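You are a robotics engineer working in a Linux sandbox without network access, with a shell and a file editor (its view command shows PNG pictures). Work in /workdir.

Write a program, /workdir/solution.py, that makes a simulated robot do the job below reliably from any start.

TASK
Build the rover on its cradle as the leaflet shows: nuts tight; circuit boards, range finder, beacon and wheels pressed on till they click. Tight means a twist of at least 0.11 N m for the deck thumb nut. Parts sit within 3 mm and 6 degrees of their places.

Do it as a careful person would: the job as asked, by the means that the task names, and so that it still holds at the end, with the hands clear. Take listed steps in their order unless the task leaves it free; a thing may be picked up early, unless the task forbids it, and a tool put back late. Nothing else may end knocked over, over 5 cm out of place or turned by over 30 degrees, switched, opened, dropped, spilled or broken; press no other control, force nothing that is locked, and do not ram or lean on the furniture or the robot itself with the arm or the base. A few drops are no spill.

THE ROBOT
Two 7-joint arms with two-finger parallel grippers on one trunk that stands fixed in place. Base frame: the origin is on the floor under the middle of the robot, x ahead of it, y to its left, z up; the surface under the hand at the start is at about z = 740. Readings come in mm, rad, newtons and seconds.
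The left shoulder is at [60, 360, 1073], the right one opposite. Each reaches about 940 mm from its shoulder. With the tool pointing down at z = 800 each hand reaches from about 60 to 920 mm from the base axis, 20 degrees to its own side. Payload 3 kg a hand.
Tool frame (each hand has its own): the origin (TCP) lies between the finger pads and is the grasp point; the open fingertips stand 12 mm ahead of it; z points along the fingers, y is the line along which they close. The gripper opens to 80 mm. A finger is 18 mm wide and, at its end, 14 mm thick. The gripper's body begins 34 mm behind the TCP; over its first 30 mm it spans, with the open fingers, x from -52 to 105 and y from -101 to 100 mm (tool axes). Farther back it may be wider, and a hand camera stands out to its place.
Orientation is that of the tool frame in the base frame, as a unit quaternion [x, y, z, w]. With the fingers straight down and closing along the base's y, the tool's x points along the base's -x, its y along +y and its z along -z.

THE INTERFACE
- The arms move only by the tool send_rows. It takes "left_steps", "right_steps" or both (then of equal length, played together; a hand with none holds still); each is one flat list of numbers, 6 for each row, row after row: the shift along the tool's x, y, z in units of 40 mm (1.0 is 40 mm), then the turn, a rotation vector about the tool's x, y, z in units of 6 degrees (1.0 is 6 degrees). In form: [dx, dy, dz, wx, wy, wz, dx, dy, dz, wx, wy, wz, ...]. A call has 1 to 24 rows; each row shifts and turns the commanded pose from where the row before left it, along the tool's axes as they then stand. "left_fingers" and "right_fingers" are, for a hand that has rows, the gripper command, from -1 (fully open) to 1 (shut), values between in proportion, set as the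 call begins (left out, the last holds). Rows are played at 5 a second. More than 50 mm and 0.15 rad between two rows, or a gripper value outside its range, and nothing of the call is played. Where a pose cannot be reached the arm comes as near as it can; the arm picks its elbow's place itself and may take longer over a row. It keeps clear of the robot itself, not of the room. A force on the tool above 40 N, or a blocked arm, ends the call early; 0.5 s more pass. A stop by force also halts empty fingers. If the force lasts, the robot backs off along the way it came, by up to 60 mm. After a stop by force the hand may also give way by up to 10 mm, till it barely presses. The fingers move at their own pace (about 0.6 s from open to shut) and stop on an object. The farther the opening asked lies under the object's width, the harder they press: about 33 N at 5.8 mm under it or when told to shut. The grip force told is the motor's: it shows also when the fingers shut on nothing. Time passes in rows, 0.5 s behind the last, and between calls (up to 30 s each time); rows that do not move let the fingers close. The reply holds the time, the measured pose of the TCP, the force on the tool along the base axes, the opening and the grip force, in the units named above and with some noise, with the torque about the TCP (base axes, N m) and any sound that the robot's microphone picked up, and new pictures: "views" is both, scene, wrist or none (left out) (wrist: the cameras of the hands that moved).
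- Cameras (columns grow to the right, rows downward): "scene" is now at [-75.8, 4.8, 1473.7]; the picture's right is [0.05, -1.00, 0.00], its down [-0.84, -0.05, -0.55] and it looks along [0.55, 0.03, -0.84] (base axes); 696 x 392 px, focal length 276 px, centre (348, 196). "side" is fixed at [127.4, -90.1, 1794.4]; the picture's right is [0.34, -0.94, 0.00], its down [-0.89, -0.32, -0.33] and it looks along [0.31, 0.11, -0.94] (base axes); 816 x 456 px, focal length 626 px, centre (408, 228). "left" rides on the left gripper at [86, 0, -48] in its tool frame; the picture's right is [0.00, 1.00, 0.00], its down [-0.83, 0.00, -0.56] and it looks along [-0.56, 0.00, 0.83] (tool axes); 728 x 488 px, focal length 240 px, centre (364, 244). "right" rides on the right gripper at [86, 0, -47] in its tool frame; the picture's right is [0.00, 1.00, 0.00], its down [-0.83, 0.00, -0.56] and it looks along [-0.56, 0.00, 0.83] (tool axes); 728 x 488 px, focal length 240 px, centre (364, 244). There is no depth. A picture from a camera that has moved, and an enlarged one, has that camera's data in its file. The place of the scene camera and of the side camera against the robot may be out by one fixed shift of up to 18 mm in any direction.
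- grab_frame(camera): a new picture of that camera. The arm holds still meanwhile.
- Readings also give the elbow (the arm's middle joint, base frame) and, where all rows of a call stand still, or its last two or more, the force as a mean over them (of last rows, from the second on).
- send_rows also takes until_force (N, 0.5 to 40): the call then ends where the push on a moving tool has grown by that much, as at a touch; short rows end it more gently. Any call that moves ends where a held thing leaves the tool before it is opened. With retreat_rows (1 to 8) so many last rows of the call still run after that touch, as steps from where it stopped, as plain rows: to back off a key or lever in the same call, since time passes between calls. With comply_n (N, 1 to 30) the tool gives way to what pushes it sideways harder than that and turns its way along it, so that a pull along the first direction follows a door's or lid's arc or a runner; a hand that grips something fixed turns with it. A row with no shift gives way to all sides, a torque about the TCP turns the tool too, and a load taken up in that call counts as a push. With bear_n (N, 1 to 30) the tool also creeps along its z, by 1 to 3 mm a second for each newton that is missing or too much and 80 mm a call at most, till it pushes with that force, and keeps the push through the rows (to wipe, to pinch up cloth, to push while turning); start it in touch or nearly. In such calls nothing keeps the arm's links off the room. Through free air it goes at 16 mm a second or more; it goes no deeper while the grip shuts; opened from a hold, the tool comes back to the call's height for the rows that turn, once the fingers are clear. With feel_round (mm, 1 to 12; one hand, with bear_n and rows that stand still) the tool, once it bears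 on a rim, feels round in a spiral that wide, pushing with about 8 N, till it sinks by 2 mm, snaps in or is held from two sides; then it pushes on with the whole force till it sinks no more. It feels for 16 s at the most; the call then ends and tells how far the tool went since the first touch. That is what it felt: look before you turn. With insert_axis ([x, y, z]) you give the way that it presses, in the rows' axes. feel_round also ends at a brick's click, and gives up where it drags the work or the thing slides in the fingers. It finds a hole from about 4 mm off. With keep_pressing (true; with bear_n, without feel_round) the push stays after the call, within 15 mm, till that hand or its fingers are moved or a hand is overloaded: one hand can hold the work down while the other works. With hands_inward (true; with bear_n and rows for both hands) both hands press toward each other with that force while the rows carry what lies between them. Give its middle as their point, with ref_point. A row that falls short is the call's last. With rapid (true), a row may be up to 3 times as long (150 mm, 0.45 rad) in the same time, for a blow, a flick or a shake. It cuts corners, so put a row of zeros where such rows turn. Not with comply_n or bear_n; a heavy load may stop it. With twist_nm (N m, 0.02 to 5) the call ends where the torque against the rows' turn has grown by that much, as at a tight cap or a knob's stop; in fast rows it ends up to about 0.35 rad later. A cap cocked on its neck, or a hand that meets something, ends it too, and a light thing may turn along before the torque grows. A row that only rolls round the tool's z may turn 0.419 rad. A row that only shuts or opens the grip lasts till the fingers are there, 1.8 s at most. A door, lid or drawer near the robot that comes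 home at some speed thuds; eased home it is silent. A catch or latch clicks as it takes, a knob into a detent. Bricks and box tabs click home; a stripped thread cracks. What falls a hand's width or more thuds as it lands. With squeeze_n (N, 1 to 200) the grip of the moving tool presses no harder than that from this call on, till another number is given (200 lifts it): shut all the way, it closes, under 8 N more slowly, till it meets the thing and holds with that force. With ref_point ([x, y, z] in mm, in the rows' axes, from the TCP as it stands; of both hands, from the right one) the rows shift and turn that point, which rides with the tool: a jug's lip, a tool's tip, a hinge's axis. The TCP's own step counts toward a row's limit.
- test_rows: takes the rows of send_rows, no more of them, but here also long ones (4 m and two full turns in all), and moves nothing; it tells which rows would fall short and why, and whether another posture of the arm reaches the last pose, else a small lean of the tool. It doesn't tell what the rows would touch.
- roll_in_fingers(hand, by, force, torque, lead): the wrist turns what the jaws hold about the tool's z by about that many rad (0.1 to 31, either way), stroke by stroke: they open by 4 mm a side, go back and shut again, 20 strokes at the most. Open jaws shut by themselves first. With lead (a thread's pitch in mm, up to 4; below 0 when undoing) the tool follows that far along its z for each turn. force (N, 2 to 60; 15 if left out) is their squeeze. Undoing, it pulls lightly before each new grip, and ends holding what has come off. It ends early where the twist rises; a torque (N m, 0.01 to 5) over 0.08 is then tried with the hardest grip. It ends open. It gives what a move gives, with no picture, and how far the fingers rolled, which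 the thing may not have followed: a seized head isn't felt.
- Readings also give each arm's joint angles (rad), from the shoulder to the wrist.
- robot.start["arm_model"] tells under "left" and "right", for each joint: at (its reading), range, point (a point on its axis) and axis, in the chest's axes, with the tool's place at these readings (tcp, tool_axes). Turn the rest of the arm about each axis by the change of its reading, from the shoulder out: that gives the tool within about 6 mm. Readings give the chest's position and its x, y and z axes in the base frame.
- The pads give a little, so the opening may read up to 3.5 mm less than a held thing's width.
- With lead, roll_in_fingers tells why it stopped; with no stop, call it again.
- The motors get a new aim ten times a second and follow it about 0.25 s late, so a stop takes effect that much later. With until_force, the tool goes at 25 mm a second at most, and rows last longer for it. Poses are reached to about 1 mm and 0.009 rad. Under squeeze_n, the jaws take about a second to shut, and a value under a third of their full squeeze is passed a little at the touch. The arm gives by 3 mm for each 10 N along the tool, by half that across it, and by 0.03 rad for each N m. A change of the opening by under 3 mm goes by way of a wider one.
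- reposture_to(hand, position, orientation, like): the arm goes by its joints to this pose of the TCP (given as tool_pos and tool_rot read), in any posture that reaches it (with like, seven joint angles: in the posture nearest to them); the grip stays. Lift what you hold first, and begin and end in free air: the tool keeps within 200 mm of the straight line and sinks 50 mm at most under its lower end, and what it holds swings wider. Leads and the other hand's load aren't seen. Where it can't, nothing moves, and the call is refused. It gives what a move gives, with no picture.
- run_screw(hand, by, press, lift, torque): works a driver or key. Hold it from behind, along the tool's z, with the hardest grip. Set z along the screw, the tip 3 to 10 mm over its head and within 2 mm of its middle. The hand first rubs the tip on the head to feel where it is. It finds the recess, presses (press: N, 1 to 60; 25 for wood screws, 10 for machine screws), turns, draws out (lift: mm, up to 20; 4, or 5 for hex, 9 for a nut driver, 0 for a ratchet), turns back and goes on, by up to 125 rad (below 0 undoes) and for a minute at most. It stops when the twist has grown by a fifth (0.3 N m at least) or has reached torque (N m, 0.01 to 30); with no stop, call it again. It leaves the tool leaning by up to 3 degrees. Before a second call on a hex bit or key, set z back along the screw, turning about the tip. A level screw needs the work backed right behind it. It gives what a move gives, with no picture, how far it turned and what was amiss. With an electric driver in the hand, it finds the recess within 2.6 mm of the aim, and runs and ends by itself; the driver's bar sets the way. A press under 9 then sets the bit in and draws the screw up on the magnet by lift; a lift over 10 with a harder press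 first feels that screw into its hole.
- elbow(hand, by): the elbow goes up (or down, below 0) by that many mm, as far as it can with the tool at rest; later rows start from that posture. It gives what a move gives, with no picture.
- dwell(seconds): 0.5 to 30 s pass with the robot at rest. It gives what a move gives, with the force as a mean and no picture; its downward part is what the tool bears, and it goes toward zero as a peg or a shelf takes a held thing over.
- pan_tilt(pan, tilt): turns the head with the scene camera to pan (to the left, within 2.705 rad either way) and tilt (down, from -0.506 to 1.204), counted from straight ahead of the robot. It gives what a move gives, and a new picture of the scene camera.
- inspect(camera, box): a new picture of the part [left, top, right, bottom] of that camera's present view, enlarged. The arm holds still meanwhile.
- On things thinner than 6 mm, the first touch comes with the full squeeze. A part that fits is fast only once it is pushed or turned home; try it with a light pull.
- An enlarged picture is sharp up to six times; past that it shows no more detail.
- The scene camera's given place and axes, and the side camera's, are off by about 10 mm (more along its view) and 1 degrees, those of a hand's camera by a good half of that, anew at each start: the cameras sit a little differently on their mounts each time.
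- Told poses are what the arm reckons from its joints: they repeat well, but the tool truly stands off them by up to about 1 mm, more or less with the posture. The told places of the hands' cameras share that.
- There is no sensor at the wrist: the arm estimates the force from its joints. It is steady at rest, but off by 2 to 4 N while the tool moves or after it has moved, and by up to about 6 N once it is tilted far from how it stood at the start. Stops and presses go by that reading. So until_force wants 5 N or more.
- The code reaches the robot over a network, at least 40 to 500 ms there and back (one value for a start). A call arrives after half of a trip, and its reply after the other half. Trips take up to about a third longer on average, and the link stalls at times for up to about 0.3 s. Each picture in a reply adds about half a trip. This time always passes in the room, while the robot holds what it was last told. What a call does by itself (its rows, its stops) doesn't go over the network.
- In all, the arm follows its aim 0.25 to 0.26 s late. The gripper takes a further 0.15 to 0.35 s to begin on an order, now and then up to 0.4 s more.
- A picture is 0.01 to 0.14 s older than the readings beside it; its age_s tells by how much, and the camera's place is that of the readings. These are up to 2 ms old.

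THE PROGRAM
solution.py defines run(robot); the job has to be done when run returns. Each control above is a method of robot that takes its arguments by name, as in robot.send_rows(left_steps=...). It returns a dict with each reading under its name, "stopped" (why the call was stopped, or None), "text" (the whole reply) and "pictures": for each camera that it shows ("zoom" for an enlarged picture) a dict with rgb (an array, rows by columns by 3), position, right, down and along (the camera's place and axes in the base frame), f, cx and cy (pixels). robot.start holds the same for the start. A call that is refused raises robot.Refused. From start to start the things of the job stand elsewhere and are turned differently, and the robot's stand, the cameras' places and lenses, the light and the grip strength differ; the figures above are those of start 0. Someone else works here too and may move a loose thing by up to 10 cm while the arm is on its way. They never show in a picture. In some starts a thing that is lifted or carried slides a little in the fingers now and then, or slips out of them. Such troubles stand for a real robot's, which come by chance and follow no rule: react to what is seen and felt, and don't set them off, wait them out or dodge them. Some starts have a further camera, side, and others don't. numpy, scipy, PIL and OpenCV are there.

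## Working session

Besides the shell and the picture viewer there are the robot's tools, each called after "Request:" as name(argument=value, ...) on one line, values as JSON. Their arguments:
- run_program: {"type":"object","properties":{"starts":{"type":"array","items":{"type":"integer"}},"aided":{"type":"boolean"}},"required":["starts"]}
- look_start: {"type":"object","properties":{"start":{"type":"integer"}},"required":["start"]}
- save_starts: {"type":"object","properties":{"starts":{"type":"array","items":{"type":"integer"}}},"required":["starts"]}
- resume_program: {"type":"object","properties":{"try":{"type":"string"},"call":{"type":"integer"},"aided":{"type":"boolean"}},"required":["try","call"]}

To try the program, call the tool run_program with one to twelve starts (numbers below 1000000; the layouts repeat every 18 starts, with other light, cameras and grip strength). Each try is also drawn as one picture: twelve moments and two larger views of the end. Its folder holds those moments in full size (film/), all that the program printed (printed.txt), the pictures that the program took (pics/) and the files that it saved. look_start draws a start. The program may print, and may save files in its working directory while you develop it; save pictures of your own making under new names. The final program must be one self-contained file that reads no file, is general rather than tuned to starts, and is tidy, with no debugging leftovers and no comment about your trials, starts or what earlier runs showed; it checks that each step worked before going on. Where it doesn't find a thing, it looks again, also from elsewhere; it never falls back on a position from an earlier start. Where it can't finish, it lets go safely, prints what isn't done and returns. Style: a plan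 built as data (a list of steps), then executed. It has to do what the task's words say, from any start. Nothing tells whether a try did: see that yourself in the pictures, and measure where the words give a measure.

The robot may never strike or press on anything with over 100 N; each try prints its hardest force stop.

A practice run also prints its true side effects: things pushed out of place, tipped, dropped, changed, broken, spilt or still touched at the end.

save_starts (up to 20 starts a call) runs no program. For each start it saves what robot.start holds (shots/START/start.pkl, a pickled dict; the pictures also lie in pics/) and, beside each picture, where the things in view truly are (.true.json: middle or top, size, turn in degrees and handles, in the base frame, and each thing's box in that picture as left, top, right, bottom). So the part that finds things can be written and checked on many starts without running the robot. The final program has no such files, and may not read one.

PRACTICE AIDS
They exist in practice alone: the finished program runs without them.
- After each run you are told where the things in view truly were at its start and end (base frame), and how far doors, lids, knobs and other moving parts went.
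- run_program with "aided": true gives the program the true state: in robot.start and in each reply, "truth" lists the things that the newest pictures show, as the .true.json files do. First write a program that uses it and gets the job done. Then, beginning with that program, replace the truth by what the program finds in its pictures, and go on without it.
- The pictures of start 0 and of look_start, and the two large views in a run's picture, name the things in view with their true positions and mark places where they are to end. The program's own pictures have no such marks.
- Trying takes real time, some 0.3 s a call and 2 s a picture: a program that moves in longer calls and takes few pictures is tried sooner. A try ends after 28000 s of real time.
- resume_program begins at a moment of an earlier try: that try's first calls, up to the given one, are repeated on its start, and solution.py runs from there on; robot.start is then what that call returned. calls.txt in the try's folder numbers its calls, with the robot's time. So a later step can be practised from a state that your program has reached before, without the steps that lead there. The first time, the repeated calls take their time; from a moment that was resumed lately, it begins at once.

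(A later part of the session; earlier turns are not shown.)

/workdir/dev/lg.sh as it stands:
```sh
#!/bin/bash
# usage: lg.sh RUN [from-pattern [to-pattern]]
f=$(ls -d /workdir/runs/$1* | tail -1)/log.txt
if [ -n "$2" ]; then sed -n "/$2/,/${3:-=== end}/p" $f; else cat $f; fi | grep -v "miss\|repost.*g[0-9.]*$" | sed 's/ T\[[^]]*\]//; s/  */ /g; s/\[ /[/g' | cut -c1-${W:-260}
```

View /workdir/runs/020_start175/film.png

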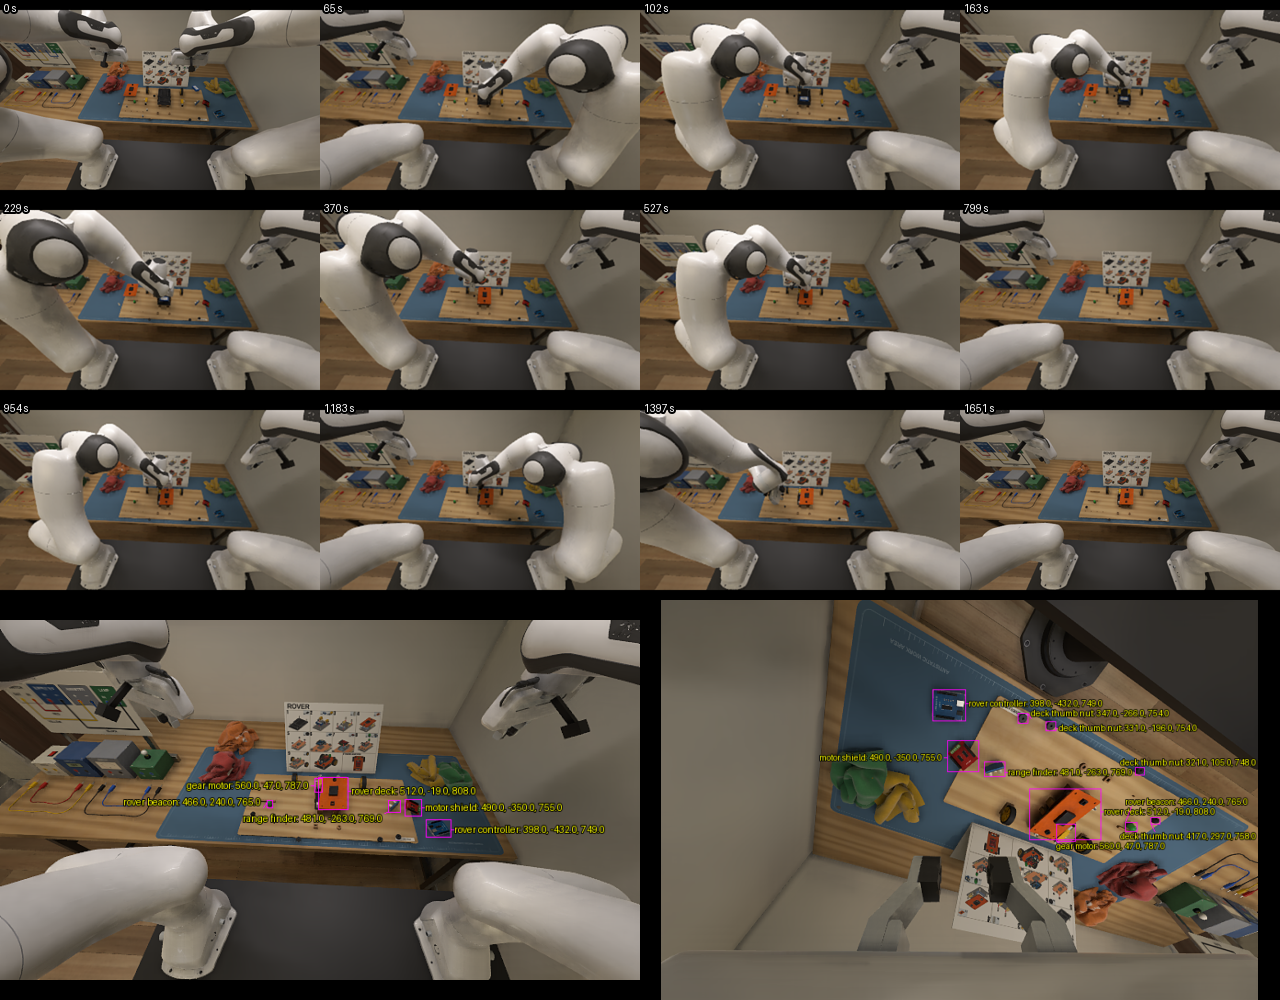

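```bash
cd /workdir; dev/lg.sh 020_start175 '^#199 ' '^#240 ' | cut -c1-240; cat dev/ov.py | head -40; python dev/ov.py 020_start175 195 197 -s 1.2
```

```text
#199 290s send_r l 9 {'until_force': 8} -> [520.8, -2.7, 825.7] F[0.8, -0.2, -0.2] w35.3 g43.2 STOP<row 9 (left hand): the force on the tool changed by as much as was asked>
 short 1.53 off [0.68 -0.18 -0.01] [0.1 -0.3 0.3]
#200 292s send_r l 1 {'left_fingers': -0.02} -> [519.6, -2.8, 825.8] F[0.7, -0.2, -0.8] w41.2 g0.0
#201 293s send_r l 2 -> [519.8, -2.9, 870.2] F[0.5, -0.7, -1.6] w41.2 g0.0
 rover v[202] s=0.38 d=[0.49 2.49 -4.27] [0.3 -0.5 0.8] at [521.35 -0.13 778.31] [0.3 -0. -1.8]
 refit chassis v[202] s=0.38 d=[-0.22 -0.22 -0.11] [0.1 -0. 0.1]
 refit deck v[202] s=0.63 d=[-0.33 -2.2 5.17] [-0.2 0.2 -0.6]
#203 294s send_r l 2 -> [519.9, -3.0, 905.6] F[0.7, -0.8, -2.6] w41.2 g0.0
 rover v[202, 204] s=0.26 d=[0.93 0.65 0.2 ] [-0.2 0.1 -0. ] at [522.05 0.29 778.41] [0.2 0.1 -1.7]
 refit chassis v[202, 204] s=0.17 d=[-0.48 -0.19 -0.08] [-0. -0.2 0.4]
 refit deck v[202, 204] s=0.63 d=[-0.89 -2.77 5.18] [-0. 0.3 -1. ]
#205 296s send_r l 2 -> [520.1, -3.1, 940.7] F[0.2, -0.7, -2.1] w41.2 g0.0
 !! TROUBLE the part is not home
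 plan left deck direct=True w=36 take [520.63 -2.73 822.11] [180. 0. 177.7] leave [521.48 -0.01 816.94] [179.8 0.1 178.7] q=[0.66 0.51 -0. 2.08 -0.01 0.55 0.65] 0.1s
#207 300s send_r l 8 {'left_fingers': -0.07} -> [521.0, -3.1, 932.0] F[0.3, -1.2, -1.6] w43.4 g0.1
 spot deck v[208]
 plan left deck direct=True w=36 take [520.65 -2.84 822.5 ] [180. 0. 177.8] leave [521.48 -0.01 816.94] [179.8 0.1 178.7] q=[0.66 0.51 -0. 2.08 -0.01 0.55 0.65] 0.1s
#209 302s send_r l 3 -> [519.6, -3.1, 862.1] F[0.1, 0.5, 0.2] w43.4 g0.1
 refit deck v[208, 210] s=0.65 d=[-0.15 -0.2 -0.1 ] [0.2 -0. -0. ]
#211 304s send_r l 1 -> [520.9, -2.4, 845.0] F[0.9, -0.7, 1.0] w43.4 g0.0
#212 305s send_r l 1 {'until_force': 8} -> [520.8, -3.3, 822.1] F[-0.3, 0.8, 2.0] w43.4 g0.2
#213 307s send_r l 1 {'left_fingers': 1.0} -> [520.7, -3.3, 822.4] F[-0.1, 0.2, 0.4] w35.3 g43.1
#214 308s send_r l 3 -> [520.4, -3.2, 882.5] F[-0.7, -1.4, -2.3] w35.3 g42.9
#216 310s send_r l 1 -> [521.8, -0.1, 865.4] F[-0.2, -1.0, -1.0] w35.3 g43.1
 refit deck v[217] s=0.64 d=[0.2 0.1 0.32] [0.5 0.1 0.1]
 refit deck v[217] s=0.64 d=[0.2 0.09 0.32] [0.5 0.1 0.1]
 rover v[217] s=0.00 NO d=[0. 0. 0.] [0. 0. 0.] at [521.57 0.1 778.34] [0.2 -0.1 -1.3]
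 rover v[217] s=0.00 NO d=[0. 0. 0.] [0. 0. 0.] at [521.57 0.1 778.34] [0.2 -0.1 -1.3]
#218 312s send_r l 2 -> [521.3, -0.7, 832.6] F[0.2, -1.1, -1.3] w35.3 g42.9
 refit deck v[219] s=0.65 d=[0.01 -0.06 -0. ] [0.1 -0.1 -0. ]
 refit deck v[219] s=0.65 d=[0.01 -0.05 0. ] [0.1 -0.1 0. ]
 rover v[217, 219] s=0.00 NO d=[0. 0. 0.] [0. 0. 0.] at [521.57 0.1 778.34] [0.2 -0.1 -1.3]
 rover v[217, 219] s=0.39 d=[-6.48 -0.66 -2.86] [-0.2 -0.1 -0.3] at [515.1 -0.56 775.48] [0. -0.3 -1.6]
 refit chassis v[217, 219] s=0.38 d=[0.36 -0.04 -0.01] [0. -0. 0.1]
#220 314s send_r l 1 -> [515.1, -0.5, 827.4] F[0.6, -1.2, -1.1] w35.3 g42.9
#221 316s send_r l 9 {'until_force': 8} -> [515.5, -0.9, 822.5] F[0.5, -1.2, -0.6] w35.3 g42.7 STOP<row 7 (left hand): the force on the tool changed by as much as was asked>
 short 8.75 off [0.27 -0.41 0. ] [0.1 0.3 0.2]
#222 324s send_r l 5 {'bear_n': 10, 'insert_axis': [-0.0, 0.01, 1.0], 'feel_round': 3} -> [506.5, -0.5, 820.9] F[0.3, -3.5, 6.9] w35.3 g43.0 the left tool went since the first touch: [-9.2, 0.0, -1.6]
 short 7.19 off [-8.73 -0.01 -0.04] [-0. 0.7 0.6]
#223 325s send_r l 2 -> [505.4, 1.1, 824.8] F[-0.2, -0.6, -3.2] w35.3 g42.6
#224 326s send_r l 2 -> [515.1, -0.7, 863.2] F[-0.4, -0.4, -3.1] w35.3 g42.9
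 refit deck v[225] s=0.62 d=[-0.2 0.03 -0. ] [-0.1 1.4 -0. ]
 refit deck v[225] s=0.64 d=[-0.19 0.01 0. ] [-0. 1.4 -0.1]
 rover v[225] s=0.00 NO d=[0. 0. 0.] [0. 0. 0.] at [515.45 -0.6 775.47] [0. -0.3 -1.5]
 rover v[225] s=0.00 NO d=[0. 0. 0.] [0. 0. 0.] at [515.45 -0.6 775.47] [0. -0.3 -1.5]
#226 328s send_r l 2 -> [515.5, -0.2, 829.8] F[-0.1, -1.1, -0.9] w35.3 g42.8
 refit deck v[227] s=0.63 d=[0. -0.05 0.01] [0.1 -0.1 -0.1]
 refit deck v[227] s=0.65 d=[0. -0.08 0.02] [0.2 -0. -0.1]
 rover v[225, 227] s=0.00 NO d=[0. 0. 0.] [0. 0. 0.] at [515.45 -0.6 775.47] [0. -0.3 -1.5]
 rover v[225, 227] s=0.00 NO d=[0. 0. 0.] [0. 0. 0.] at [515.45 -0.6 775.47] [0. -0.3 -1.5]
#228 329s send_r l 1 -> [514.4, 0.0, 826.4] F[0.5, -1.0, -1.0] w35.3 g42.8
#229 331s send_r l 8 {'until_force': 8} -> [515.0, -1.1, 822.5] F[0.8, -0.9, -0.8] w35.3 g43.3 STOP<row 6 (left hand): the force on the tool changed by as much as was asked>
 short 8.76 off [-0.05 -0.65 0. ] [0.2 0.3 -0.4]
#230 348s send_r l 5 {'bear_n': 10, 'insert_axis': [0.02, 0.01, 1.0], 'feel_round': 3} -> [514.4, 0.6, 821.4] F[1.2, -1.7, 5.9] w35.3 g42.4 the left tool went since the first touch: [-0.9, 1.9, -1.2]
 short 7.66 off [-0.66 1.05 -0. ] [0.4 0.4 0.6]
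#231 349s send_r l 2 -> [513.8, 1.1, 824.9] F[-0.5, -1.8, -1.9] w35.3 g42.5
#232 350s send_r l 2 -> [513.9, -0.1, 862.8] F[-0.4, -1.5, -2.1] w35.3 g43.0
 refit deck v[233] s=0.60 d=[-0.12 0.03 -0.04] [-0.4 0.9 -0. ]
 refit deck v[233] s=0.62 d=[-0.1 0.05 -0.02] [-0.4 1. -0. ]
 rover v[233] s=0.00 NO d=[0. 0. 0.] [0. 0. 0.] at [515.45 -0.6 775.47] [0. -0.3 -1.5]
 rover v[233] s=0.00 NO d=[0. 0. 0.] [0. 0. 0.] at [515.45 -0.6 775.47] [0. -0.3 -1.5]
#234 352s send_r l 2 -> [515.6, -1.1, 830.2] F[-0.6, -0.6, -0.1] w35.3 g42.3
 refit deck v[235] s=0.61 d=[0.01 -0.13 0.01] [0.1 -0.1 -0.1]
 refit deck v[235] s=0.64 d=[0. -0.1 0.02] [0.1 -0. -0. ]
 rover v[233, 235] s=0.00 NO d=[0. 0. 0.] [0. 0. 0.] at [515.45 -0.6 775.47] [0. -0.3 -1.5]
 rover v[233, 235] s=0.56 d=[0.21 0.35 7.71] [-0. 0.6 1. ] at [515.66 -0.25 783.18] [-0. 0.3 -0.5]
 refit chassis v[233, 235] s=0.00 d=[0. 0. 0.] [0. 0. 0.]
#236 354s send_r l 1 -> [515.4, 0.3, 834.0] F[-0.8, -0.5, -1.1] w35.3 g43.0
#237 357s send_r l 8 {'until_force': 8} -> [516.4, -0.1, 822.6] F[-0.7, -1.1, 0.8] w35.3 g42.9 STOP<row 8 (left hand): the force on the tool changed by as much as was asked>
 short 1.13 off [0.83 -0.03 -0.01] [-0.1 -0.3 0. ]
#238 358s send_r l 1 {'left_fingers': -0.02} -> [515.2, -0.1, 822.7] F[-0.3, -0.7, 0.4] w41.2 g0.1
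#239 359s send_r l 2 -> [514.8, 0.9, 867.6] F[-0.6, -1.3, -0.6] w41.2 g0.1
 rover v[240] s=0.14 NO d=[0. 0. 0.] [0. 0. 0.] at [515.66 -0.25 783.18] [-0. 0.3 -0.5]
 rover v[240] s=0.08 NO d=[0. 0. 0.] [0. 0. 0.] at [515.66 -0.25 783.18] [-0. 0.3 -0.5]
 refit deck v[240] s=0.64 d=[0.06 -1.35 0.94] [0.1 -0.2 0.5]
 SEATED [0.06 -1.35 0.94] [0.1 -0.2 0.5]
=== rear left nut after call 240 real 617s cpu 68s
 plan left nut direct=True w=19 take [546.38 86.24 770.94] [180. 0. 89.7] leave [591.94 38.3 828.98] [-179.8 -0.1 90. ] q=[0.54 0.57 -0. 1.94 -0. 0.64 -1.03] 0.1s
 plan left nut direct=False w=19 take [327.25 105.37 766.86] [180. 26.3 27. ] leave [535.74 316.88 765.61] [-180. -55. -135.] q=[-0.11 0.77 0. 1.84 0.54 1.4 0.33] 0.3s
 plan right nut direct=False w=19 take [334.06 -194.65 765.91] [-180. -5. -132.2] leave [466.48 140.66 765.91] [180. -5. -45.] q=[0.9 0.76 -0. 1.79 -0.15 0.61 -1.33] 3.4s
 plan right nut direct=False w=19 take [352.38 -262.87 767.96] [-180. -25. -160.7] leave [470.08 143.34 767.96] [-180. -25. -135.] q=[0.88 0.99 0. 1.28 0.04 1.31 0.07] 2.9s
#242 371s send_r l 1 {'left_fingers': 0.35} -> [546.6, 86.4, 880.7] F[-0.1, -1.4, -1.1] w26.3 g0.0
 spot nut v[243] | 0.43 [546.27 88.17 750.77] [0.4 0.1 2.6]
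 plan left nut direct=True w=19 take [546.3 88.17 770.94] [180. 0. 82.7] leave [591.94 38.3 828.98] [-179.8 -0.1 75. ] q=[0.54 0.57 -0. 1.94 -0. 0.64 -1.29] 0.2s
#244 373s send_r l 3 -> [545.8, 88.5, 811.1] F[-0.8, -0.8, -0.9] w26.3 g0.0
 refit nut v[243, 245] s=0.36 d=[-0.14 -0.14 -0.68] [0.5 0.7 -0.4]
#246 374s send_r l 1 -> [546.8, 87.7, 793.0] F[-0.8, -0.9, -0.9] w26.3 g0.0
#247 376s send_r l 1 {'until_force': 8} -> [546.2, 87.8, 769.0] F[-1.1, -0.2, -0.5] w26.3 g0.1
#248 377s send_r l 1 {'left_fingers': 1.0} -> [546.1, 87.8, 768.9] F[-0.9, -0.3, -0.5] w18.5 g43.1
#249 378s send_r l 3 -> [546.2, 88.5, 829.7] F[-0.3, -1.2, -1.9] w18.5 g43.1
#251 380s send_r l 1 -> [592.1, 38.0, 874.3] F[-0.1, -1.1, -0.3] w18.5 g42.4
 refit nut v[252] s=0.62 d=[-0.15 -0.68 -2.06] [0.7 0. -0.1]
 refit nut v[252] s=0.63 d=[-0.18 -0.84 -2.22] [0.8 -0.1 -0.2]
 rover v[252] s=0.33 d=[0.68 -0.13 -0.18] [-0. -0.2 -0. ] at [516.34 -0.38 783. ] [-0.1 0.1 -0.6]
 refit deck v[252] s=0.60 d=[0.01 0. 0.05] [-0. 0. -0.]
#253 382s send_r l 2 -> [592.6, 38.4, 842.7] F[-1.0, 1.2, -1.0] w18.5 g42.6
 refit nut v[254] s=0.57 d=[0.08 0.07 0.18] [-0.4 -0.1 -0. ]
 refit nut v[254] s=0.58 d=[0.01 -0.14 -0.02] [-0.3 -0.2 -0.3]
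 rover v[252, 254] s=0.33 d=[0.05 0.05 0.1 ] [-0. -0. 0.1] at [516.39 -0.34 783.1 ] [-0.1 0. -0.5]
 refit deck v[252, 254] s=0.62 d=[-0.03 0.01 0.03] [-0. 0.1 -0.1]
#255 384s send_r l 1 -> [592.2, 38.3, 839.7] F[0.0, 1.0, -1.5] w18.5 g43.1
#256 386s send_r l 7 {'until_force': 8} -> [592.4, 39.1, 830.4] F[-0.2, -0.7, -0.2] w18.5 g42.6 STOP<row 7 (left hand): the force on the tool changed by as much as was asked>
#257 390s send_r l 5 {'bear_n': 8, 'insert_axis': [0.0, 0.01, 1.0], 'feel_round': 3} -> [591.5, 37.6, 823.0] F[0.2, -0.5, 0.2] w18.5 g42.4 the left tool went since the first touch: [-1.3, -1.3, -7.6] STOP<row 5 (left hand): it sank and bear
 short -6.72 off [-1.03 -1.11 -0. ] [-0.3 0. 0.2]
#258 392s send_r l 5 -> [591.4, 37.9, 840.9] F[0.5, -2.1, -1.0] w18.5 g42.8
#259 393s send_r l 2 -> [592.6, 39.2, 875.3] F[0.4, -0.9, -2.1] w18.5 g42.9
 refit nut v[260] s=0.63 d=[-0.08 -0.08 -0.19] [0.6 0. -0.1]
 refit nut v[260] s=0.64 d=[-0.12 -0.25 -0.37] [0.7 -0.1 -0. ]
 rover v[260] s=0.27 d=[-0.55 -0.83 -2.63] [-0.2 0.4 1. ] at [515.84 -1.16 780.48] [-0.2 0.4 0.6]
 refit deck v[260] s=0.45 d=[-0.02 -0.15 -0.08] [-0.2 0.3 0. ]
#261 395s send_r l 2 -> [591.6, 39.3, 839.8] F[0.2, -1.1, -0.4] w18.5 g43.0
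 refit nut v[262] s=0.56 d=[0.04 0.13 0.15] [-0.2 0.1 0. ]
 refit nut v[262] s=0.58 d=[-0.05 -0.06 -0.05] [0.1 0.2 0.1]
 rover v[260, 262] s=0.22 NO d=[0. 0. 0.] [0. 0. 0.] at [515.84 -1.16 780.48] [-0.2 0.4 0.6]
 rover v[260, 262] s=0.20 NO d=[0. 0. 0.] [0. 0. 0.] at [515.84 -1.16 780.48] [-0.2 0.4 0.6]
#263 398s send_r l 1 -> [591.8, 39.2, 835.8] F[0.5, -0.6, -0.2] w18.5 g43.1
#264 400s send_r l 7 {'until_force': 8} -> [592.3, 40.2, 823.0] F[0.5, -0.9, -0.3] w18.5 g43.1
#265 417s send_r l 5 {'bear_n': 8, 'insert_axis': [0.01, 0.0, 1.0], 'feel_round': 3} -> [592.1, 41.4, 821.6] F[-0.9, -2.7, 6.7] w18.5 g43.1 the left tool went since the first touch: [-0.3, 1.2, -0.9]
 short -4.32 off [0.5 2. -0.02] [-0.2 -0.1 1. ]
#266 418s send_r l 5 -> [592.2, 42.9, 833.2] F[0.2, -1.4, -1.5] w18.5 g43.3
#267 419s send_r l 2 -> [592.3, 38.9, 872.1] F[0.6, -0.9, -0.4] w18.5 g42.7
 refit nut v[268] s=0.62 d=[-0.02 -0.03 0. ] [-0.4 0.1 0.1]
 refit nut v[268] s=0.64 d=[-0.1 -0.26 -0.19] [-0.4 0.2 -0.1]
 rover v[268] s=0.25 d=[-3.74 0.25 0.8 ] [0.2 -0.4 0.4] at [512.1 -0.91 781.28] [-0. 0.1 0.9]
 refit deck v[268] s=0.42 d=[-0.2 -0.1 -0.06] [-0.1 0.1 -0. ]
#269 421s send_r l 2 -> [587.6, 39.8, 840.8] F[1.2, -0.5, -0.1] w18.5 g42.7
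 refit nut v[270] s=0.60 d=[-0.16 -0.07 0.05] [-0.5 0. 0.1]
 refit nut v[270] s=0.62 d=[-0.24 -0.33 -0.17] [-0.6 0. -0.2]
 rover v[268, 270] s=0.22 NO d=[0. 0. 0.] [0. 0. 0.] at [512.1 -0.91 781.28] [-0. 0.1 0.9]
 rover v[268, 270] s=0.21 NO d=[0. 0. 0.] [0. 0. 0.] at [512.1 -0.91 781.28] [-0. 0.1 0.9]
#271 424s send_r l 1 -> [586.8, 39.3, 837.0] F[0.9, -1.2, 0.2] w18.5 g43.5
#272 426s send_r l 7 {'until_force': 8} -> [587.5, 40.0, 823.6] F[1.2, -1.4, -0.3] w18.5 g43.3
#273 443s send_r l 5 {'bear_n': 8, 'insert_axis': [-0.01, -0.01, 1.0], 'feel_round': 3} -> [590.0, 37.3, 821.7] F[2.9, -0.1, 7.8] w18.5 g42.8 the left tool went since the first touch: [1.1, -2.5, -0.2]
 short -5.34 off [2.69 -2.35 -0.01] [0.1 -0.4 0. ]
#274 445s send_r l 5 -> [587.3, 36.8, 834.5] F[0.4, -0.9, -1.2] w18.5 g42.3
#275 446s send_r l 2 -> [587.6, 39.2, 872.1] F[0.5, -0.8, -1.3] w18.5 g43.2
 refit nut v[276] s=0.63 d=[0.23 0.16 0.2 ] [-0.6 0.2 0.1]
 refit nut v[276] s=0.65 d=[0.13 -0.16 -0.02] [-1. 0.3 -0.3]
 rover v[276] s=0.19 NO d=[0. 0. 0.] [0. 0. 0.] at [512.1 -0.91 781.28] [-0. 0.1 0.9]
 rover v[276] s=0.26 NO d=[0. 0. 0.] [0. 0. 0.] at [512.1 -0.91 781.28] [-0. 0.1 0.9]
#277 448s send_r l 2 -> [587.7, 38.9, 840.9] F[0.3, 0.4, 0.1] w18.5 g43.0
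 refit nut v[278] s=0.60 d=[-0.19 -0.22 -0.04] [-0.6 0.1 -0.1]
 refit nut v[278] s=0.63 d=[-0.35 -0.67 -0.33] [-1.2 0.4 -0.2]
 rover v[276, 278] s=0.16 NO d=[0. 0. 0.] [0. 0. 0.] at [512.1 -0.91 781.28] [-0. 0.1 0.9]
 rover v[276, 278] s=0.23 NO d=[0. 0. 0.] [0. 0. 0.] at [512.1 -0.91 781.28] [-0. 0.1 0.9]
#279 451s send_r l 1 -> [587.4, 39.9, 836.6] F[0.3, -0.2, -0.6] w18.5 g43.7
#280 453s send_r l 7 {'until_force': 8} -> [586.8, 39.3, 824.8] F[0.9, -0.4, 0.2] w18.5 g43.5
#281 470s send_r l 5 {'bear_n': 8, 'insert_axis': [-0.03, 0.0, 1.0], 'feel_round': 3} -> [589.7, 40.3, 821.6] F[-0.4, 0.5, 8.8] w18.5 g42.7 the left tool went since the first touch: [2.4, 1.2, -0.3]
 short -5.28 off [2.53 1.05 -0.02] [-0.1 -0.6 0.3]
#282 472s send_r l 5 -> [588.4, 40.2, 835.0] F[-0.2, -0.6, -1.4] w18.5 g42.9
 !! TROUBLE the part does not go in
#283 473s send_r l 2 -> [588.5, 40.9, 870.0] F[0.3, -1.3, -0.2] w18.5 g43.0
#286 476s send_r l 2 -> [546.1, 88.4, 790.4] F[0.0, -0.9, -0.4] w18.4 g42.8
 refit nut v[287] s=0.53 d=[0.17 0.34 -0.13] [-0. -0.1 -0. ]
 refit nut v[287] s=0.58 d=[0.12 -0.19 -0.48] [-0.7 -0.1 -1.4]
#288 480s send_r l 13 {'until_force': 6} -> [545.8, 88.2, 769.0] F[0.0, -0.2, -0.8] w18.4 g43.3 STOP<row 13 (left hand): the force on the tool changed by as much as was asked>
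#289 481s send_r l 1 {'left_fingers': 0.4} -> [545.8, 88.2, 768.9] F[0.0, -0.3, -0.9] w24.3 g0.0
#290 482s send_r l 2 -> [545.3, 88.4, 813.6] F[-0.5, 0.0, -1.4] w24.3 g0.2
 plan left nut direct=True w=19 take [545.96 88.61 767.53] [-180. 0. 82.7] leave [587.14 39.31 821.55] [-179.6 -0.2 136.3] q=[0.55 0.57 0. 1.95 0.01 0.62 -0.22] 0.2s
 plan left nut direct=False w=19 take [327.25 105.37 770.86] [180. 26.3 27. ] leave [524.21 316.45 767.69] [-180. -55. -135.] q=[-0.12 0.74 0. 1.89 0.54 1.38 0.31] 0.5s
 plan right nut direct=False w=19 take [334.17 -194.78 767.99] [180. -5. -147.2] leave [459.33 138.7 767.99] [180. -5. -45.] q=[0.91 0.74 -0. 1.82 -0.15 0.6 -1.32] 3.7s
 plan right nut direct=False w=19 take [352.38 -262.87 770.03] [-180. -25. -160.7] leave [462.93 141.38 770.03] [-180. -25. -135.] q=[0.88 0.97 0. 1.32 0.04 1.29 0.08] 3.3s
#292 493s send_r l 8 {'left_fingers': 0.35} -> [545.7, 88.5, 877.8] F[-0.3, -0.1, -2.4] w26.3 g0.1
 spot nut v[293] | 0.39 [545.95 89.88 752.63] [0.6 -0.2 2.6]
 plan left nut direct=True w=19 take [545.88 89.69 768.02] [180. 0. 93.] leave [587.14 39.31 821.55] [-179.6 -0.2 136.3] q=[0.55 0.57 0. 1.95 0.01 0.62 -0.22] 0.2s
#294 495s send_r l 3 -> [545.8, 89.9, 807.9] F[-0.6, -0.8, 0.5] w26.3 g0.1
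 refit nut v[293, 295] s=0.35 d=[0.05 0.07 -0.68] [0.5 -0.2 -0.4]
#296 497s send_r l 1 -> [546.5, 89.5, 789.4] F[-1.1, -0.5, 0.2] w26.3 g0.1
#297 498s send_r l 1 {'until_force': 8} -> [545.7, 90.1, 766.8] F[-1.0, -0.7, -0.5] w26.3 g0.0
#298 500s send_r l 1 {'left_fingers': 1.0} -> [545.6, 90.1, 766.9] F[-1.0, -0.5, -0.9] w18.7 g42.8
< truncated lines 171-764 >
...23.3, 304.4, 883.4] F[0.5, 0.2, -0.5] w25.7 g0.0 stops so far: 1, the hardest at 40 N KEY stops so far
 spot nut v[676] | 0.40 [419.33 299.82 752.59] [6.4 -6.6 -0.5]
 refit nut v[674, 676] s=0.33 d=[0.21 0.24 0.09] [0.6 -1.6 4. ]
 plan left nut direct=False w=19 take [418.46 299.03 768.97] [180. -0.7 43.7] leave [458.87 139.16 767.9 ] [180. 10. 135.] q=[0.45 0.43 0.12 2.57 0.47 -0.03 -0.7 ] 2.7s
#677 1482s repost l -> [418.6, 298.8, 878.8] F[0.6, 0.8, 0.5] w25.7 g0.1 stops so far: 1, the hardest at 40 N KEY stops so far
 spot nut v[678] | 0.41 [414.37 294.37 762.24] [-174.5 89.2 -129.4]
 refit nut v[674, 676, 678] s=0.54 d=[-1.42 -1.04 -3.35] [-0.2 -0.8 -0. ]
 plan left nut direct=False w=19 take [423.35 303.76 772.9 ] [180. 35.3 45.1] leave [524.21 316.45 767.69] [-180. -55. -135.] q=[-0.12 0.74 0. 1.89 0.54 1.38 0.31] 0.5s
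#679 1485s repost l -> [423.3, 303.8, 883.2] F[-0.1, 0.1, -1.9] w25.7 g0.2 stops so far: 1, the hardest at 40 N KEY stops so far
 spot nut v[680] | 0.41 [419.22 299.82 752.69] [7.2 -6.5 -0.3]
 refit nut v[674, 676, 678, 680] s=0.34 d=[-0.24 -0.13 -0.6 ] [1.1 0.2 -0.7]
 plan left nut direct=False w=19 take [417.71 298.05 768.92] [180. -5.4 52.3] leave [459.33 138.7 767.99] [-180. 5. 135.] q=[0.54 0.41 0. 2.55 0.21 0.1 -0.46] 2.8s
#681 1491s repost l -> [417.3, 298.3, 879.3] F[-0.2, 1.1, -0.5] w25.7 g0.0 stops so far: 1, the hardest at 40 N KEY stops so far
 spot nut v[682] | 0.39 [413.82 294.54 762.28] [-152.5 89.2 -107.4]
 refit nut v[674, 676, 678, 680, 682] s=0.55 d=[-0.9 -1.18 -3.3 ] [-0.6 -1. 0. ]
 plan left nut direct=False w=19 take [423.33 303.8 772.9 ] [180. 35.4 45.1] leave [524.21 316.45 767.69] [-180. -55. -135.] q=[-0.12 0.74 0. 1.89 0.54 1.38 0.31] 0.5s
 !! TROUBLE the part does not stay put
#683 1497s repost l -> [477.8, 288.0, 1077.4] F[0.6, 0.8, 0.8] w25.7 g0.0 stops so far: 1, the hardest at 40 N KEY stops so far
#684 1499s send_r l 1 {'left_fingers': -1.0} -> [477.8, 288.0, 1077.3] F[0.7, 0.5, 0.8] w79.7 g0.1 stops so far: 1, the hardest at 40 N KEY stops so far
#690 1504s repost l -> [399.8, 399.8, 1179.8] F[-1.0, -0.3, 0.2] w79.7 g0.0 stops so far: 1, the hardest at 40 N KEY stops so far
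#691 1507s repost r -> [486.0, -290.4, 1076.6] F[-2.0, 0.3, 1.3] w0.0 g33.1 stops so far: 1, the hardest at 40 N KEY stops so far
#692 1508s send_r r 1 {'right_fingers': -1.0} -> [486.1, -290.4, 1076.6] F[-1.6, 0.0, 1.0] w79.9 g0.2 stops so far: 1, the hardest at 40 N KEY stops so far
 rover v[685, 693] s=0.11 NO d=[0. 0. 0.] [0. 0. 0.] at [512.1 -0.91 781.28] [-0. 0.1 0.9]
 spot deck v[686, 687] | 0.29 [527.1 -0.95 752.98] [-9.7 -2. -5.3]
 spot wheel v[686, 687] | 0.44 [589.54 -149.5 781.42] [-90.6 -86.7 -179.2] | 0.41 [589.01 149.44 779.28] [-100.4 -89.4 -169.7]
 spot shield v[686, 687] | 0.55 [490.67 -349.62 738.85] [3.2 -10.5 69.2]
 spot battery v[686, 687]
 spot controller v[686, 687] | 0.49 [398.11 -430.93 739.61] [0.2 -0.8 107.8]
 spot motor v[686, 687]
 spot beacon v[686, 687] | 0.40 [466.31 239. 752.87] [1.6 -0.6 -4.3]
 spot finder v[686, 687] | 0.33 [479.96 -263.86 748.69] [1.4 -0.8 -135.8]
 spot nut v[686, 687] | 0.55 [412.73 291.05 762.57] [174.2 89.4 -140.4] | 0.47 [333.46 -195.67 753.04] [-2.1 -0.9 0. ] | 0.47 [348.89 -264.48 752.94] [0.4 -3.1 13.1] | 0.41 [317.86 102.94 759.09] [-4.7 80.9 22.9]
 spot spacer v[686, 687] | 0.41 [346.59 -310.59 759.23] [94.4 88.9 -175.4]
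 plan left nut direct=False w=19 take [329.26 108.91 774.36] [180. 25.9 27.6] leave [524.21 316.45 767.69] [-180. -55. -135.] q=[-0.12 0.74 0. 1.89 0.54 1.38 0.31] 0.8s
 plan left nut direct=False w=19 take [423.11 301.56 772.89] [180. 35.6 45.4] leave [524.21 316.45 767.69] [-180. -55. -135.] q=[-0.12 0.74 0. 1.89 0.54 1.38 0.31] 0.5s
 plan right nut direct=False w=19 take [333.92 -195.21 767.99] [-180. -5. -135.] leave [459.33 138.7 767.99] [180. -5. -45.] q=[0.91 0.74 -0. 1.82 -0.15 0.6 -1.32] 3.1s
 plan right nut direct=False w=19 take [353.21 -263.48 770.03] [-180. -25. -166.9] leave [462.93 141.38 770.03] [180. -25. -135.] q=[0.88 0.97 0. 1.32 0.04 1.29 0.08] 2.7s
#698 1532s repost r -> [399.7, -400.3, 1179.5] F[-1.4, 1.4, 0.7] w79.9 g0.1 stops so far: 1, the hardest at 40 N KEY stops so far
#699 1536s repost l -> [329.5, 108.4, 884.3] F[0.4, -0.2, 0.7] w79.7 g0.0 stops so far: 1, the hardest at 40 N KEY stops so far
#700 1537s send_r l 1 {'left_fingers': 0.35} -> [329.5, 108.9, 884.3] F[-0.4, -0.1, 0.3] w25.7 g0.0 stops so far: 1, the hardest at 40 N KEY stops so far
 spot nut v[701]
 plan left nut direct=False w=19 take [330.04 107.69 767.79] [180. 31.2 19.1] leave [524.21 316.45 767.69] [-180. -55. -135.] q=[-0.12 0.74 0. 1.89 0.54 1.38 0.31] 0.2s
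#702 1540s send_r l 4 -> [329.2, 107.4, 807.8] F[1.4, -1.3, -0.3] w25.7 g0.1 stops so far: 1, the hardest at 40 N KEY stops so far
 refit nut v[701, 703] s=0.27 d=[2.1 1.15 -2.09] [1.3 -3.6 -1.5]
#704 1541s send_r l 1 -> [332.4, 109.0, 788.4] F[0.4, -0.1, 0.3] w25.7 g0.0 stops so far: 1, the hardest at 40 N KEY stops so far
#705 1542s send_r l 1 {'until_force': 8} -> [332.2, 108.3, 765.8] F[0.6, 0.9, 1.2] w25.7 g0.0 stops so far: 1, the hardest at 40 N KEY stops so far
#706 1544s send_r l 1 {'left_fingers': 1.0} -> [332.7, 107.9, 767.4] F[2.1, 0.7, 3.6] w0.0 g34.1 stops so far: 1, the hardest at 40 N KEY stops so far
#707 1545s send_r l 1 {'left_fingers': 0.35} -> [333.1, 108.6, 767.3] F[1.4, 1.4, 5.3] w26.1 g0.1 stops so far: 1, the hardest at 40 N KEY stops so far
#708 1546s send_r l 5 -> [332.3, 108.2, 869.6] F[0.1, -0.4, -0.3] w25.9 g0.2 stops so far: 1, the hardest at 40 N KEY stops so far
 plan left nut direct=False w=19 take [331.51 108.26 770.61] [180. 27.3 17.6] leave [524.21 316.45 767.69] [-180. -55. -135.] q=[-0.12 0.74 0. 1.89 0.54 1.38 0.31] 0.6s
 plan left nut direct=False w=19 take [423.11 301.56 772.89] [180. 35.6 45.4] leave [524.21 316.45 767.69] [-180. -55. -135.] q=[-0.12 0.74 0. 1.89 0.54 1.38 0.31] 0.5s
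 plan right nut direct=False w=19 take [333.92 -195.21 767.99] [-180. -5. -135.] leave [459.33 138.7 767.99] [180. -5. -45.] q=[0.91 0.74 -0. 1.82 -0.15 0.6 -1.32] 3.0s
 plan right nut direct=False w=19 take [353.21 -263.48 770.03] [-180. -25. -166.9] leave [462.93 141.38 770.03] [180. -25. -135.] q=[0.88 0.97 0. 1.32 0.04 1.29 0.08] 2.6s
#709 1554s repost l -> [331.5, 107.9, 880.3] F[0.2, 0.8, -0.4] w25.9 g0.0 stops so far: 1, the hardest at 40 N KEY stops so far
 spot nut v[710]
 spot nut v[711]
 plan left nut direct=False w=19 take [336.45 109.76 773.92] [180. 29.1 13.9] leave [524.21 316.45 767.69] [-180. -55. -135.] q=[-0.12 0.74 0. 1.89 0.54 1.38 0.31] 0.7s
#712 1557s send_r l 3 -> [336.6, 110.6, 813.6] F[-0.3, 0.9, 1.4] w25.9 g0.0 stops so far: 1, the hardest at 40 N KEY stops so far
 refit nut v[711, 713] s=0.26 d=[2.47 0.64 -0.73] [-0.6 0.7 -5.2]
#714 1559s send_r l 1 -> [339.0, 110.2, 795.6] F[-0.7, 1.3, 0.8] w25.9 g0.0 stops so far: 1, the hardest at 40 N KEY stops so far
#715 1560s send_r l 1 {'until_force': 8} -> [338.1, 109.4, 773.0] F[0.8, 1.0, 0.7] w25.9 g0.0 stops so far: 1, the hardest at 40 N KEY stops so far
#716 1561s send_r l 1 {'left_fingers': 1.0} -> [338.5, 109.2, 773.1] F[0.9, 0.8, 0.6] w0.0 g32.6 stops so far: 1, the hardest at 40 N KEY stops so far
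#717 1562s send_r l 1 {'left_fingers': 0.35} -> [338.5, 109.2, 773.1] F[0.7, 0.9, 0.7] w25.9 g0.1 stops so far: 1, the hardest at 40 N KEY stops so far
#718 1564s send_r l 4 -> [338.2, 109.4, 871.7] F[-0.1, 0.7, 1.1] w25.9 g0.1 stops so far: 1, the hardest at 40 N KEY stops so far
 plan right nut direct=False w=19 take [340.23 109.38 773.21] [180. 34.9 8.8] leave [347.89 226.24 768.55] [180. -50. 180.] q=[0.92 1.11 0. 1.16 0.66 1.51 0.66] 0.7s
 plan left nut direct=False w=19 take [423.11 301.56 772.89] [180. 35.6 45.4] leave [524.21 316.45 767.69] [-180. -55. -135.] q=[-0.12 0.74 0. 1.89 0.54 1.38 0.31] 0.4s
 plan right nut direct=False w=19 take [333.92 -195.21 767.99] [-180. -5. -135.] leave [459.33 138.7 767.99] [180. -5. -45.] q=[0.91 0.74 -0. 1.82 -0.15 0.6 -1.32] 2.9s
 plan right nut direct=False w=19 take [353.21 -263.48 770.03] [-180. -25. -166.9] leave [462.93 141.38 770.03] [180. -25. -135.] q=[0.88 0.97 0. 1.32 0.04 1.29 0.08] 2.6s
#719 1574s repost l -> [400.3, 400.1, 1180.5] F[-0.1, 0.0, 0.0] w25.9 g0.0 stops so far: 1, the hardest at 40 N KEY stops so far
#720 1578s repost r -> [340.1, 109.5, 883.0] F[-1.6, 0.6, 1.1] w79.9 g0.0 stops so far: 1, the hardest at 40 N KEY stops so far
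#721 1580s send_r r 1 {'right_fingers': 0.35} -> [339.8, 109.5, 883.1] F[-0.8, 0.8, 0.9] w26.3 g0.1 stops so far: 1, the hardest at 40 N KEY stops so far
 spot nut v[722]
 spot nut v[723]
 !! TROUBLE the part is not where it was
#724 1585s repost r -> [399.7, -400.1, 1180.4] F[-2.3, 0.5, 0.2] w26.3 g0.1 stops so far: 1, the hardest at 40 N KEY stops so far
#725 1588s repost l -> [478.8, 287.2, 1076.9] F[0.3, 1.0, 0.9] w25.9 g0.1 stops so far: 1, the hardest at 40 N KEY stops so far
#726 1590s send_r l 1 {'left_fingers': -1.0} -> [478.8, 287.2, 1077.0] F[0.0, 0.8, 0.8] w79.9 g0.0 stops so far: 1, the hardest at 40 N KEY stops so far
#732 1594s repost l -> [399.6, 400.1, 1180.2] F[-0.2, -0.3, -0.3] w79.9 g0.1 stops so far: 1, the hardest at 40 N KEY stops so far
#733 1598s repost r -> [486.0, -290.4, 1077.1] F[-3.5, 0.6, 1.0] w26.3 g0.0 stops so far: 1, the hardest at 40 N KEY stops so far
#734 1599s send_r r 1 {'right_fingers': -1.0} -> [485.8, -290.5, 1077.1] F[-3.2, 0.6, 0.8] w79.6 g0.1 stops so far: 1, the hardest at 40 N KEY stops so far
 rover v[727, 735] s=0.12 NO d=[0. 0. 0.] [0. 0. 0.] at [512.1 -0.91 781.28] [-0. 0.1 0.9]
 spot deck v[728, 729] | 0.28 [504.54 -1.6 757.38] [-11. 4.4 -2.6]
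 spot wheel v[728, 729] | 0.45 [589.39 -149.25 781.07] [67.8 -89.8 22.5] | 0.42 [589.18 149.31 779.81] [-83.3 -89.1 173.1]
 spot shield v[728, 729] | 0.55 [490.51 -349.63 738.54] [2.9 -10.4 69.3]
 spot battery v[728, 729]
 spot controller v[728, 729] | 0.49 [397.88 -430.88 739.46] [0.2 -0.8 107.9]
 spot motor v[728, 729]
 spot beacon v[728, 729] | 0.38 [466.53 238.96 752.84] [2.3 -0.4 -3.8]
 spot finder v[728, 729] | 0.32 [479.97 -263.81 749.1 ] [2. -0.7 -135.6]
 spot nut v[728, 729] | 0.56 [413.12 290.78 762.58] [138.5 89.7 -176.6] | 0.47 [348.61 -264.32 752.98] [0.8 -3. 7.6] | 0.46 [333.28 -195.64 753.05] [-1.9 -0.8 0.8] | 0.36 [319.36 105.17 762.63] [5.8 83.7 36.3]
 spot spacer v[728, 729] | 0.39 [346.32 -310.53 759.22] [21.9 88.3 112.2]
 plan left nut direct=False w=19 take [330.15 111.5 772.22] [180. 28.7 30.4] leave [523.05 315.29 766.54] [-180. -55. -135.] q=[-0.11 0.74 0. 1.89 0.55 1.38 0.31] 0.3s
 plan left nut direct=False w=19 take [423.54 301.17 772.91] [180. 35.2 44.9] leave [524.21 316.45 767.69] [-180. -55. -135.] q=[-0.12 0.74 0. 1.89 0.54 1.38 0.31] 0.5s
 plan right nut direct=False w=19 take [333.73 -195.17 767.99] [-180. -5. -134.2] leave [459.33 138.7 767.99] [180. -5. -45.] q=[0.91 0.74 -0. 1.82 -0.15 0.6 -1.32] 3.0s
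 plan right nut direct=False w=19 take [352.71 -262.62 770.03] [-180. -25. -157.4] leave [462.93 141.38 770.03] [180. -25. -135.] q=[0.88 0.97 0. 1.32 0.04 1.29 0.08] 2.6s
#740 1622s repost r -> [400.5, -400.2, 1179.8] F[-1.9, -0.8, 0.4] w79.6 g0.1 stops so far: 1, the hardest at 40 N KEY stops so far
#741 1626s repost l -> [330.1, 111.7, 882.6] F[1.3, 0.8, 0.5] w79.9 g0.0 stops so far: 1, the hardest at 40 N KEY stops so far
#742 1627s send_r l 1 {'left_fingers': 0.35} -> [330.1, 111.6, 882.6] F[1.2, 0.8, 0.5] w25.7 g0.2 stops so far: 1, the hardest at 40 N KEY stops so far
 spot nut v[743]
 spot nut v[744]
 plan right nut direct=False w=19 take [334.79 113.07 772.55] [180. 20.8 27.4] leave [344.26 226.24 768.44] [180. -52. 180.] q=[0.92 1.13 0. 1.14 0.68 1.54 0.66] 0.4s
#745 1632s repost l -> [399.7, 400.5, 1180.2] F[0.5, -0.2, 0.2] w25.7 g0.1 stops so far: 1, the hardest at 40 N KEY stops so far
#746 1636s repost r -> [334.5, 113.3, 882.7] F[-1.0, 0.6, 1.5] w79.6 g0.0 stops so far: 1, the hardest at 40 N KEY stops so far
#747 1638s send_r r 1 {'right_fingers': 0.35} -> [334.4, 113.4, 882.5] F[-1.2, 0.1, 1.5] w26.3 g0.0 stops so far: 1, the hardest at 40 N KEY stops so far
 spot nut v[748]
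 refit nut v[744, 748] s=0.33 d=[-0.48 -0.32 -0.06] [-2.1 1.2 -0. ]
 plan right nut direct=False w=19 take [335.53 113.31 772.63] [180. 19.3 28.2] leave [344.26 226.24 768.44] [180. -52. 180.] q=[0.92 1.13 0. 1.14 0.68 1.54 0.66] 0.4s
#749 1640s send_r r 3 -> [336.6, 112.8, 813.1] F[-2.3, -0.2, 1.5] w26.3 g0.1 stops so far: 1, the hardest at 40 N KEY stops so far
 refit nut v[744, 748, 750] s=0.24 d=[-0.93 0.21 -0.73] [0.5 0.6 -4.3]
#751 1641s send_r r 1 -> [333.7, 113.3, 793.9] F[-1.0, 0.3, 1.2] w26.3 g0.1 stops so far: 1, the hardest at 40 N KEY stops so far
#752 1643s send_r r 1 {'until_force': 8} -> [334.7, 113.2, 771.5] F[-0.8, 0.3, 1.2] w26.3 g0.1 stops so far: 1, the hardest at 40 N KEY stops so far
#753 1644s send_r r 1 {'right_fingers': 1.0} -> [334.7, 113.1, 771.5] F[-0.9, 0.8, 1.3] w0.0 g30.6 stops so far: 1, the hardest at 40 N KEY stops so far
#754 1645s send_r r 1 {'right_fingers': 0.35} -> [334.7, 113.1, 771.5] F[-0.8, 0.6, 1.2] w25.9 g0.2 stops so far: 1, the hardest at 40 N KEY stops so far
#755 1647s send_r r 4 -> [335.1, 113.1, 871.3] F[-1.7, 0.2, -0.2] w25.9 g0.0 stops so far: 1, the hardest at 40 N KEY stops so far
#756 1650s repost r -> [400.2, -399.6, 1180.3] F[-0.6, 0.0, -0.6] w25.9 g0.1 stops so far: 1, the hardest at 40 N KEY stops so far
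#757 1651s repost l -> [399.9, 400.1, 1180.4] F[0.6, 1.2, 0.1] w25.7 g0.1 stops so far: 1, the hardest at 40 N KEY stops so far
=== end real 3065s cpu 330s
# usage: ov.py RUN n1 n2 ... [-r raw] [-g gain] [-s scale] [-c cols] -> v/ov.png
exec(open('/workdir/dev/dlib.py').read())
import argparse
ap=argparse.ArgumentParser(); ap.add_argument('run'); ap.add_argument('ns',nargs='+'); ap.add_argument('-r',action='store_true'); ap.add_argument('-g',type=float,default=1.5); ap.add_argument('-s',type=float,default=1.0); ap.add_argument('-c',type=int,default=2); ap.add_argument('-o',default='v/ov.png')
A=ap.parse_args()
def rundir(r): return sorted(glob.glob(f'/workdir/runs/{r}*'))[-1]
K=dict(KINDS,chassis=FRAME); ims=[]
for n in A.ns:
    r=A.run
    if ':' in n: r,n=n.split(':')
    p=f'{rundir(r)}/my/{int(n):04d}'; d=loadpic(p); v=View(d,d['tool'],d['mount'],d['opening'])
    dr=pickle.load(open(p+'.fit','rb')) if os.path.exists(p+'.fit') else {}
    img=(255*(v.rgb[...,::-1]/255.)**(1/A.g)).astype(np.uint8)
    if not A.r:
        items=[(K[k].shape,T) for k,T in dr.values()]
        for it in items+v.hand[1:]:
            v.hiders=[x for x in v.hand+items if x is not it]; img=draw(v,[it],img)
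    cv2.putText(img,str(n),(4,16),0,.6,(255,255,255)); ims.append(cv2.resize(img,None,fx=A.s,fy=A.s,interpolation=cv2.INTER_AREA) if A.s!=1 else img)
h,w=max(i.shape[0] for i in ims),max(i.shape[1] for i in ims); c=min(A.c,len(ims)); out=np.zeros((h*-(-len(ims)//c),w*c,3),np.uint8)
for k,i in enumerate(ims): out[k//c*h:k//c*h+i.shape[0],k%c*w:k%c*w+i.shape[1]]=i
cv2.imwrite(A.o,out)
```

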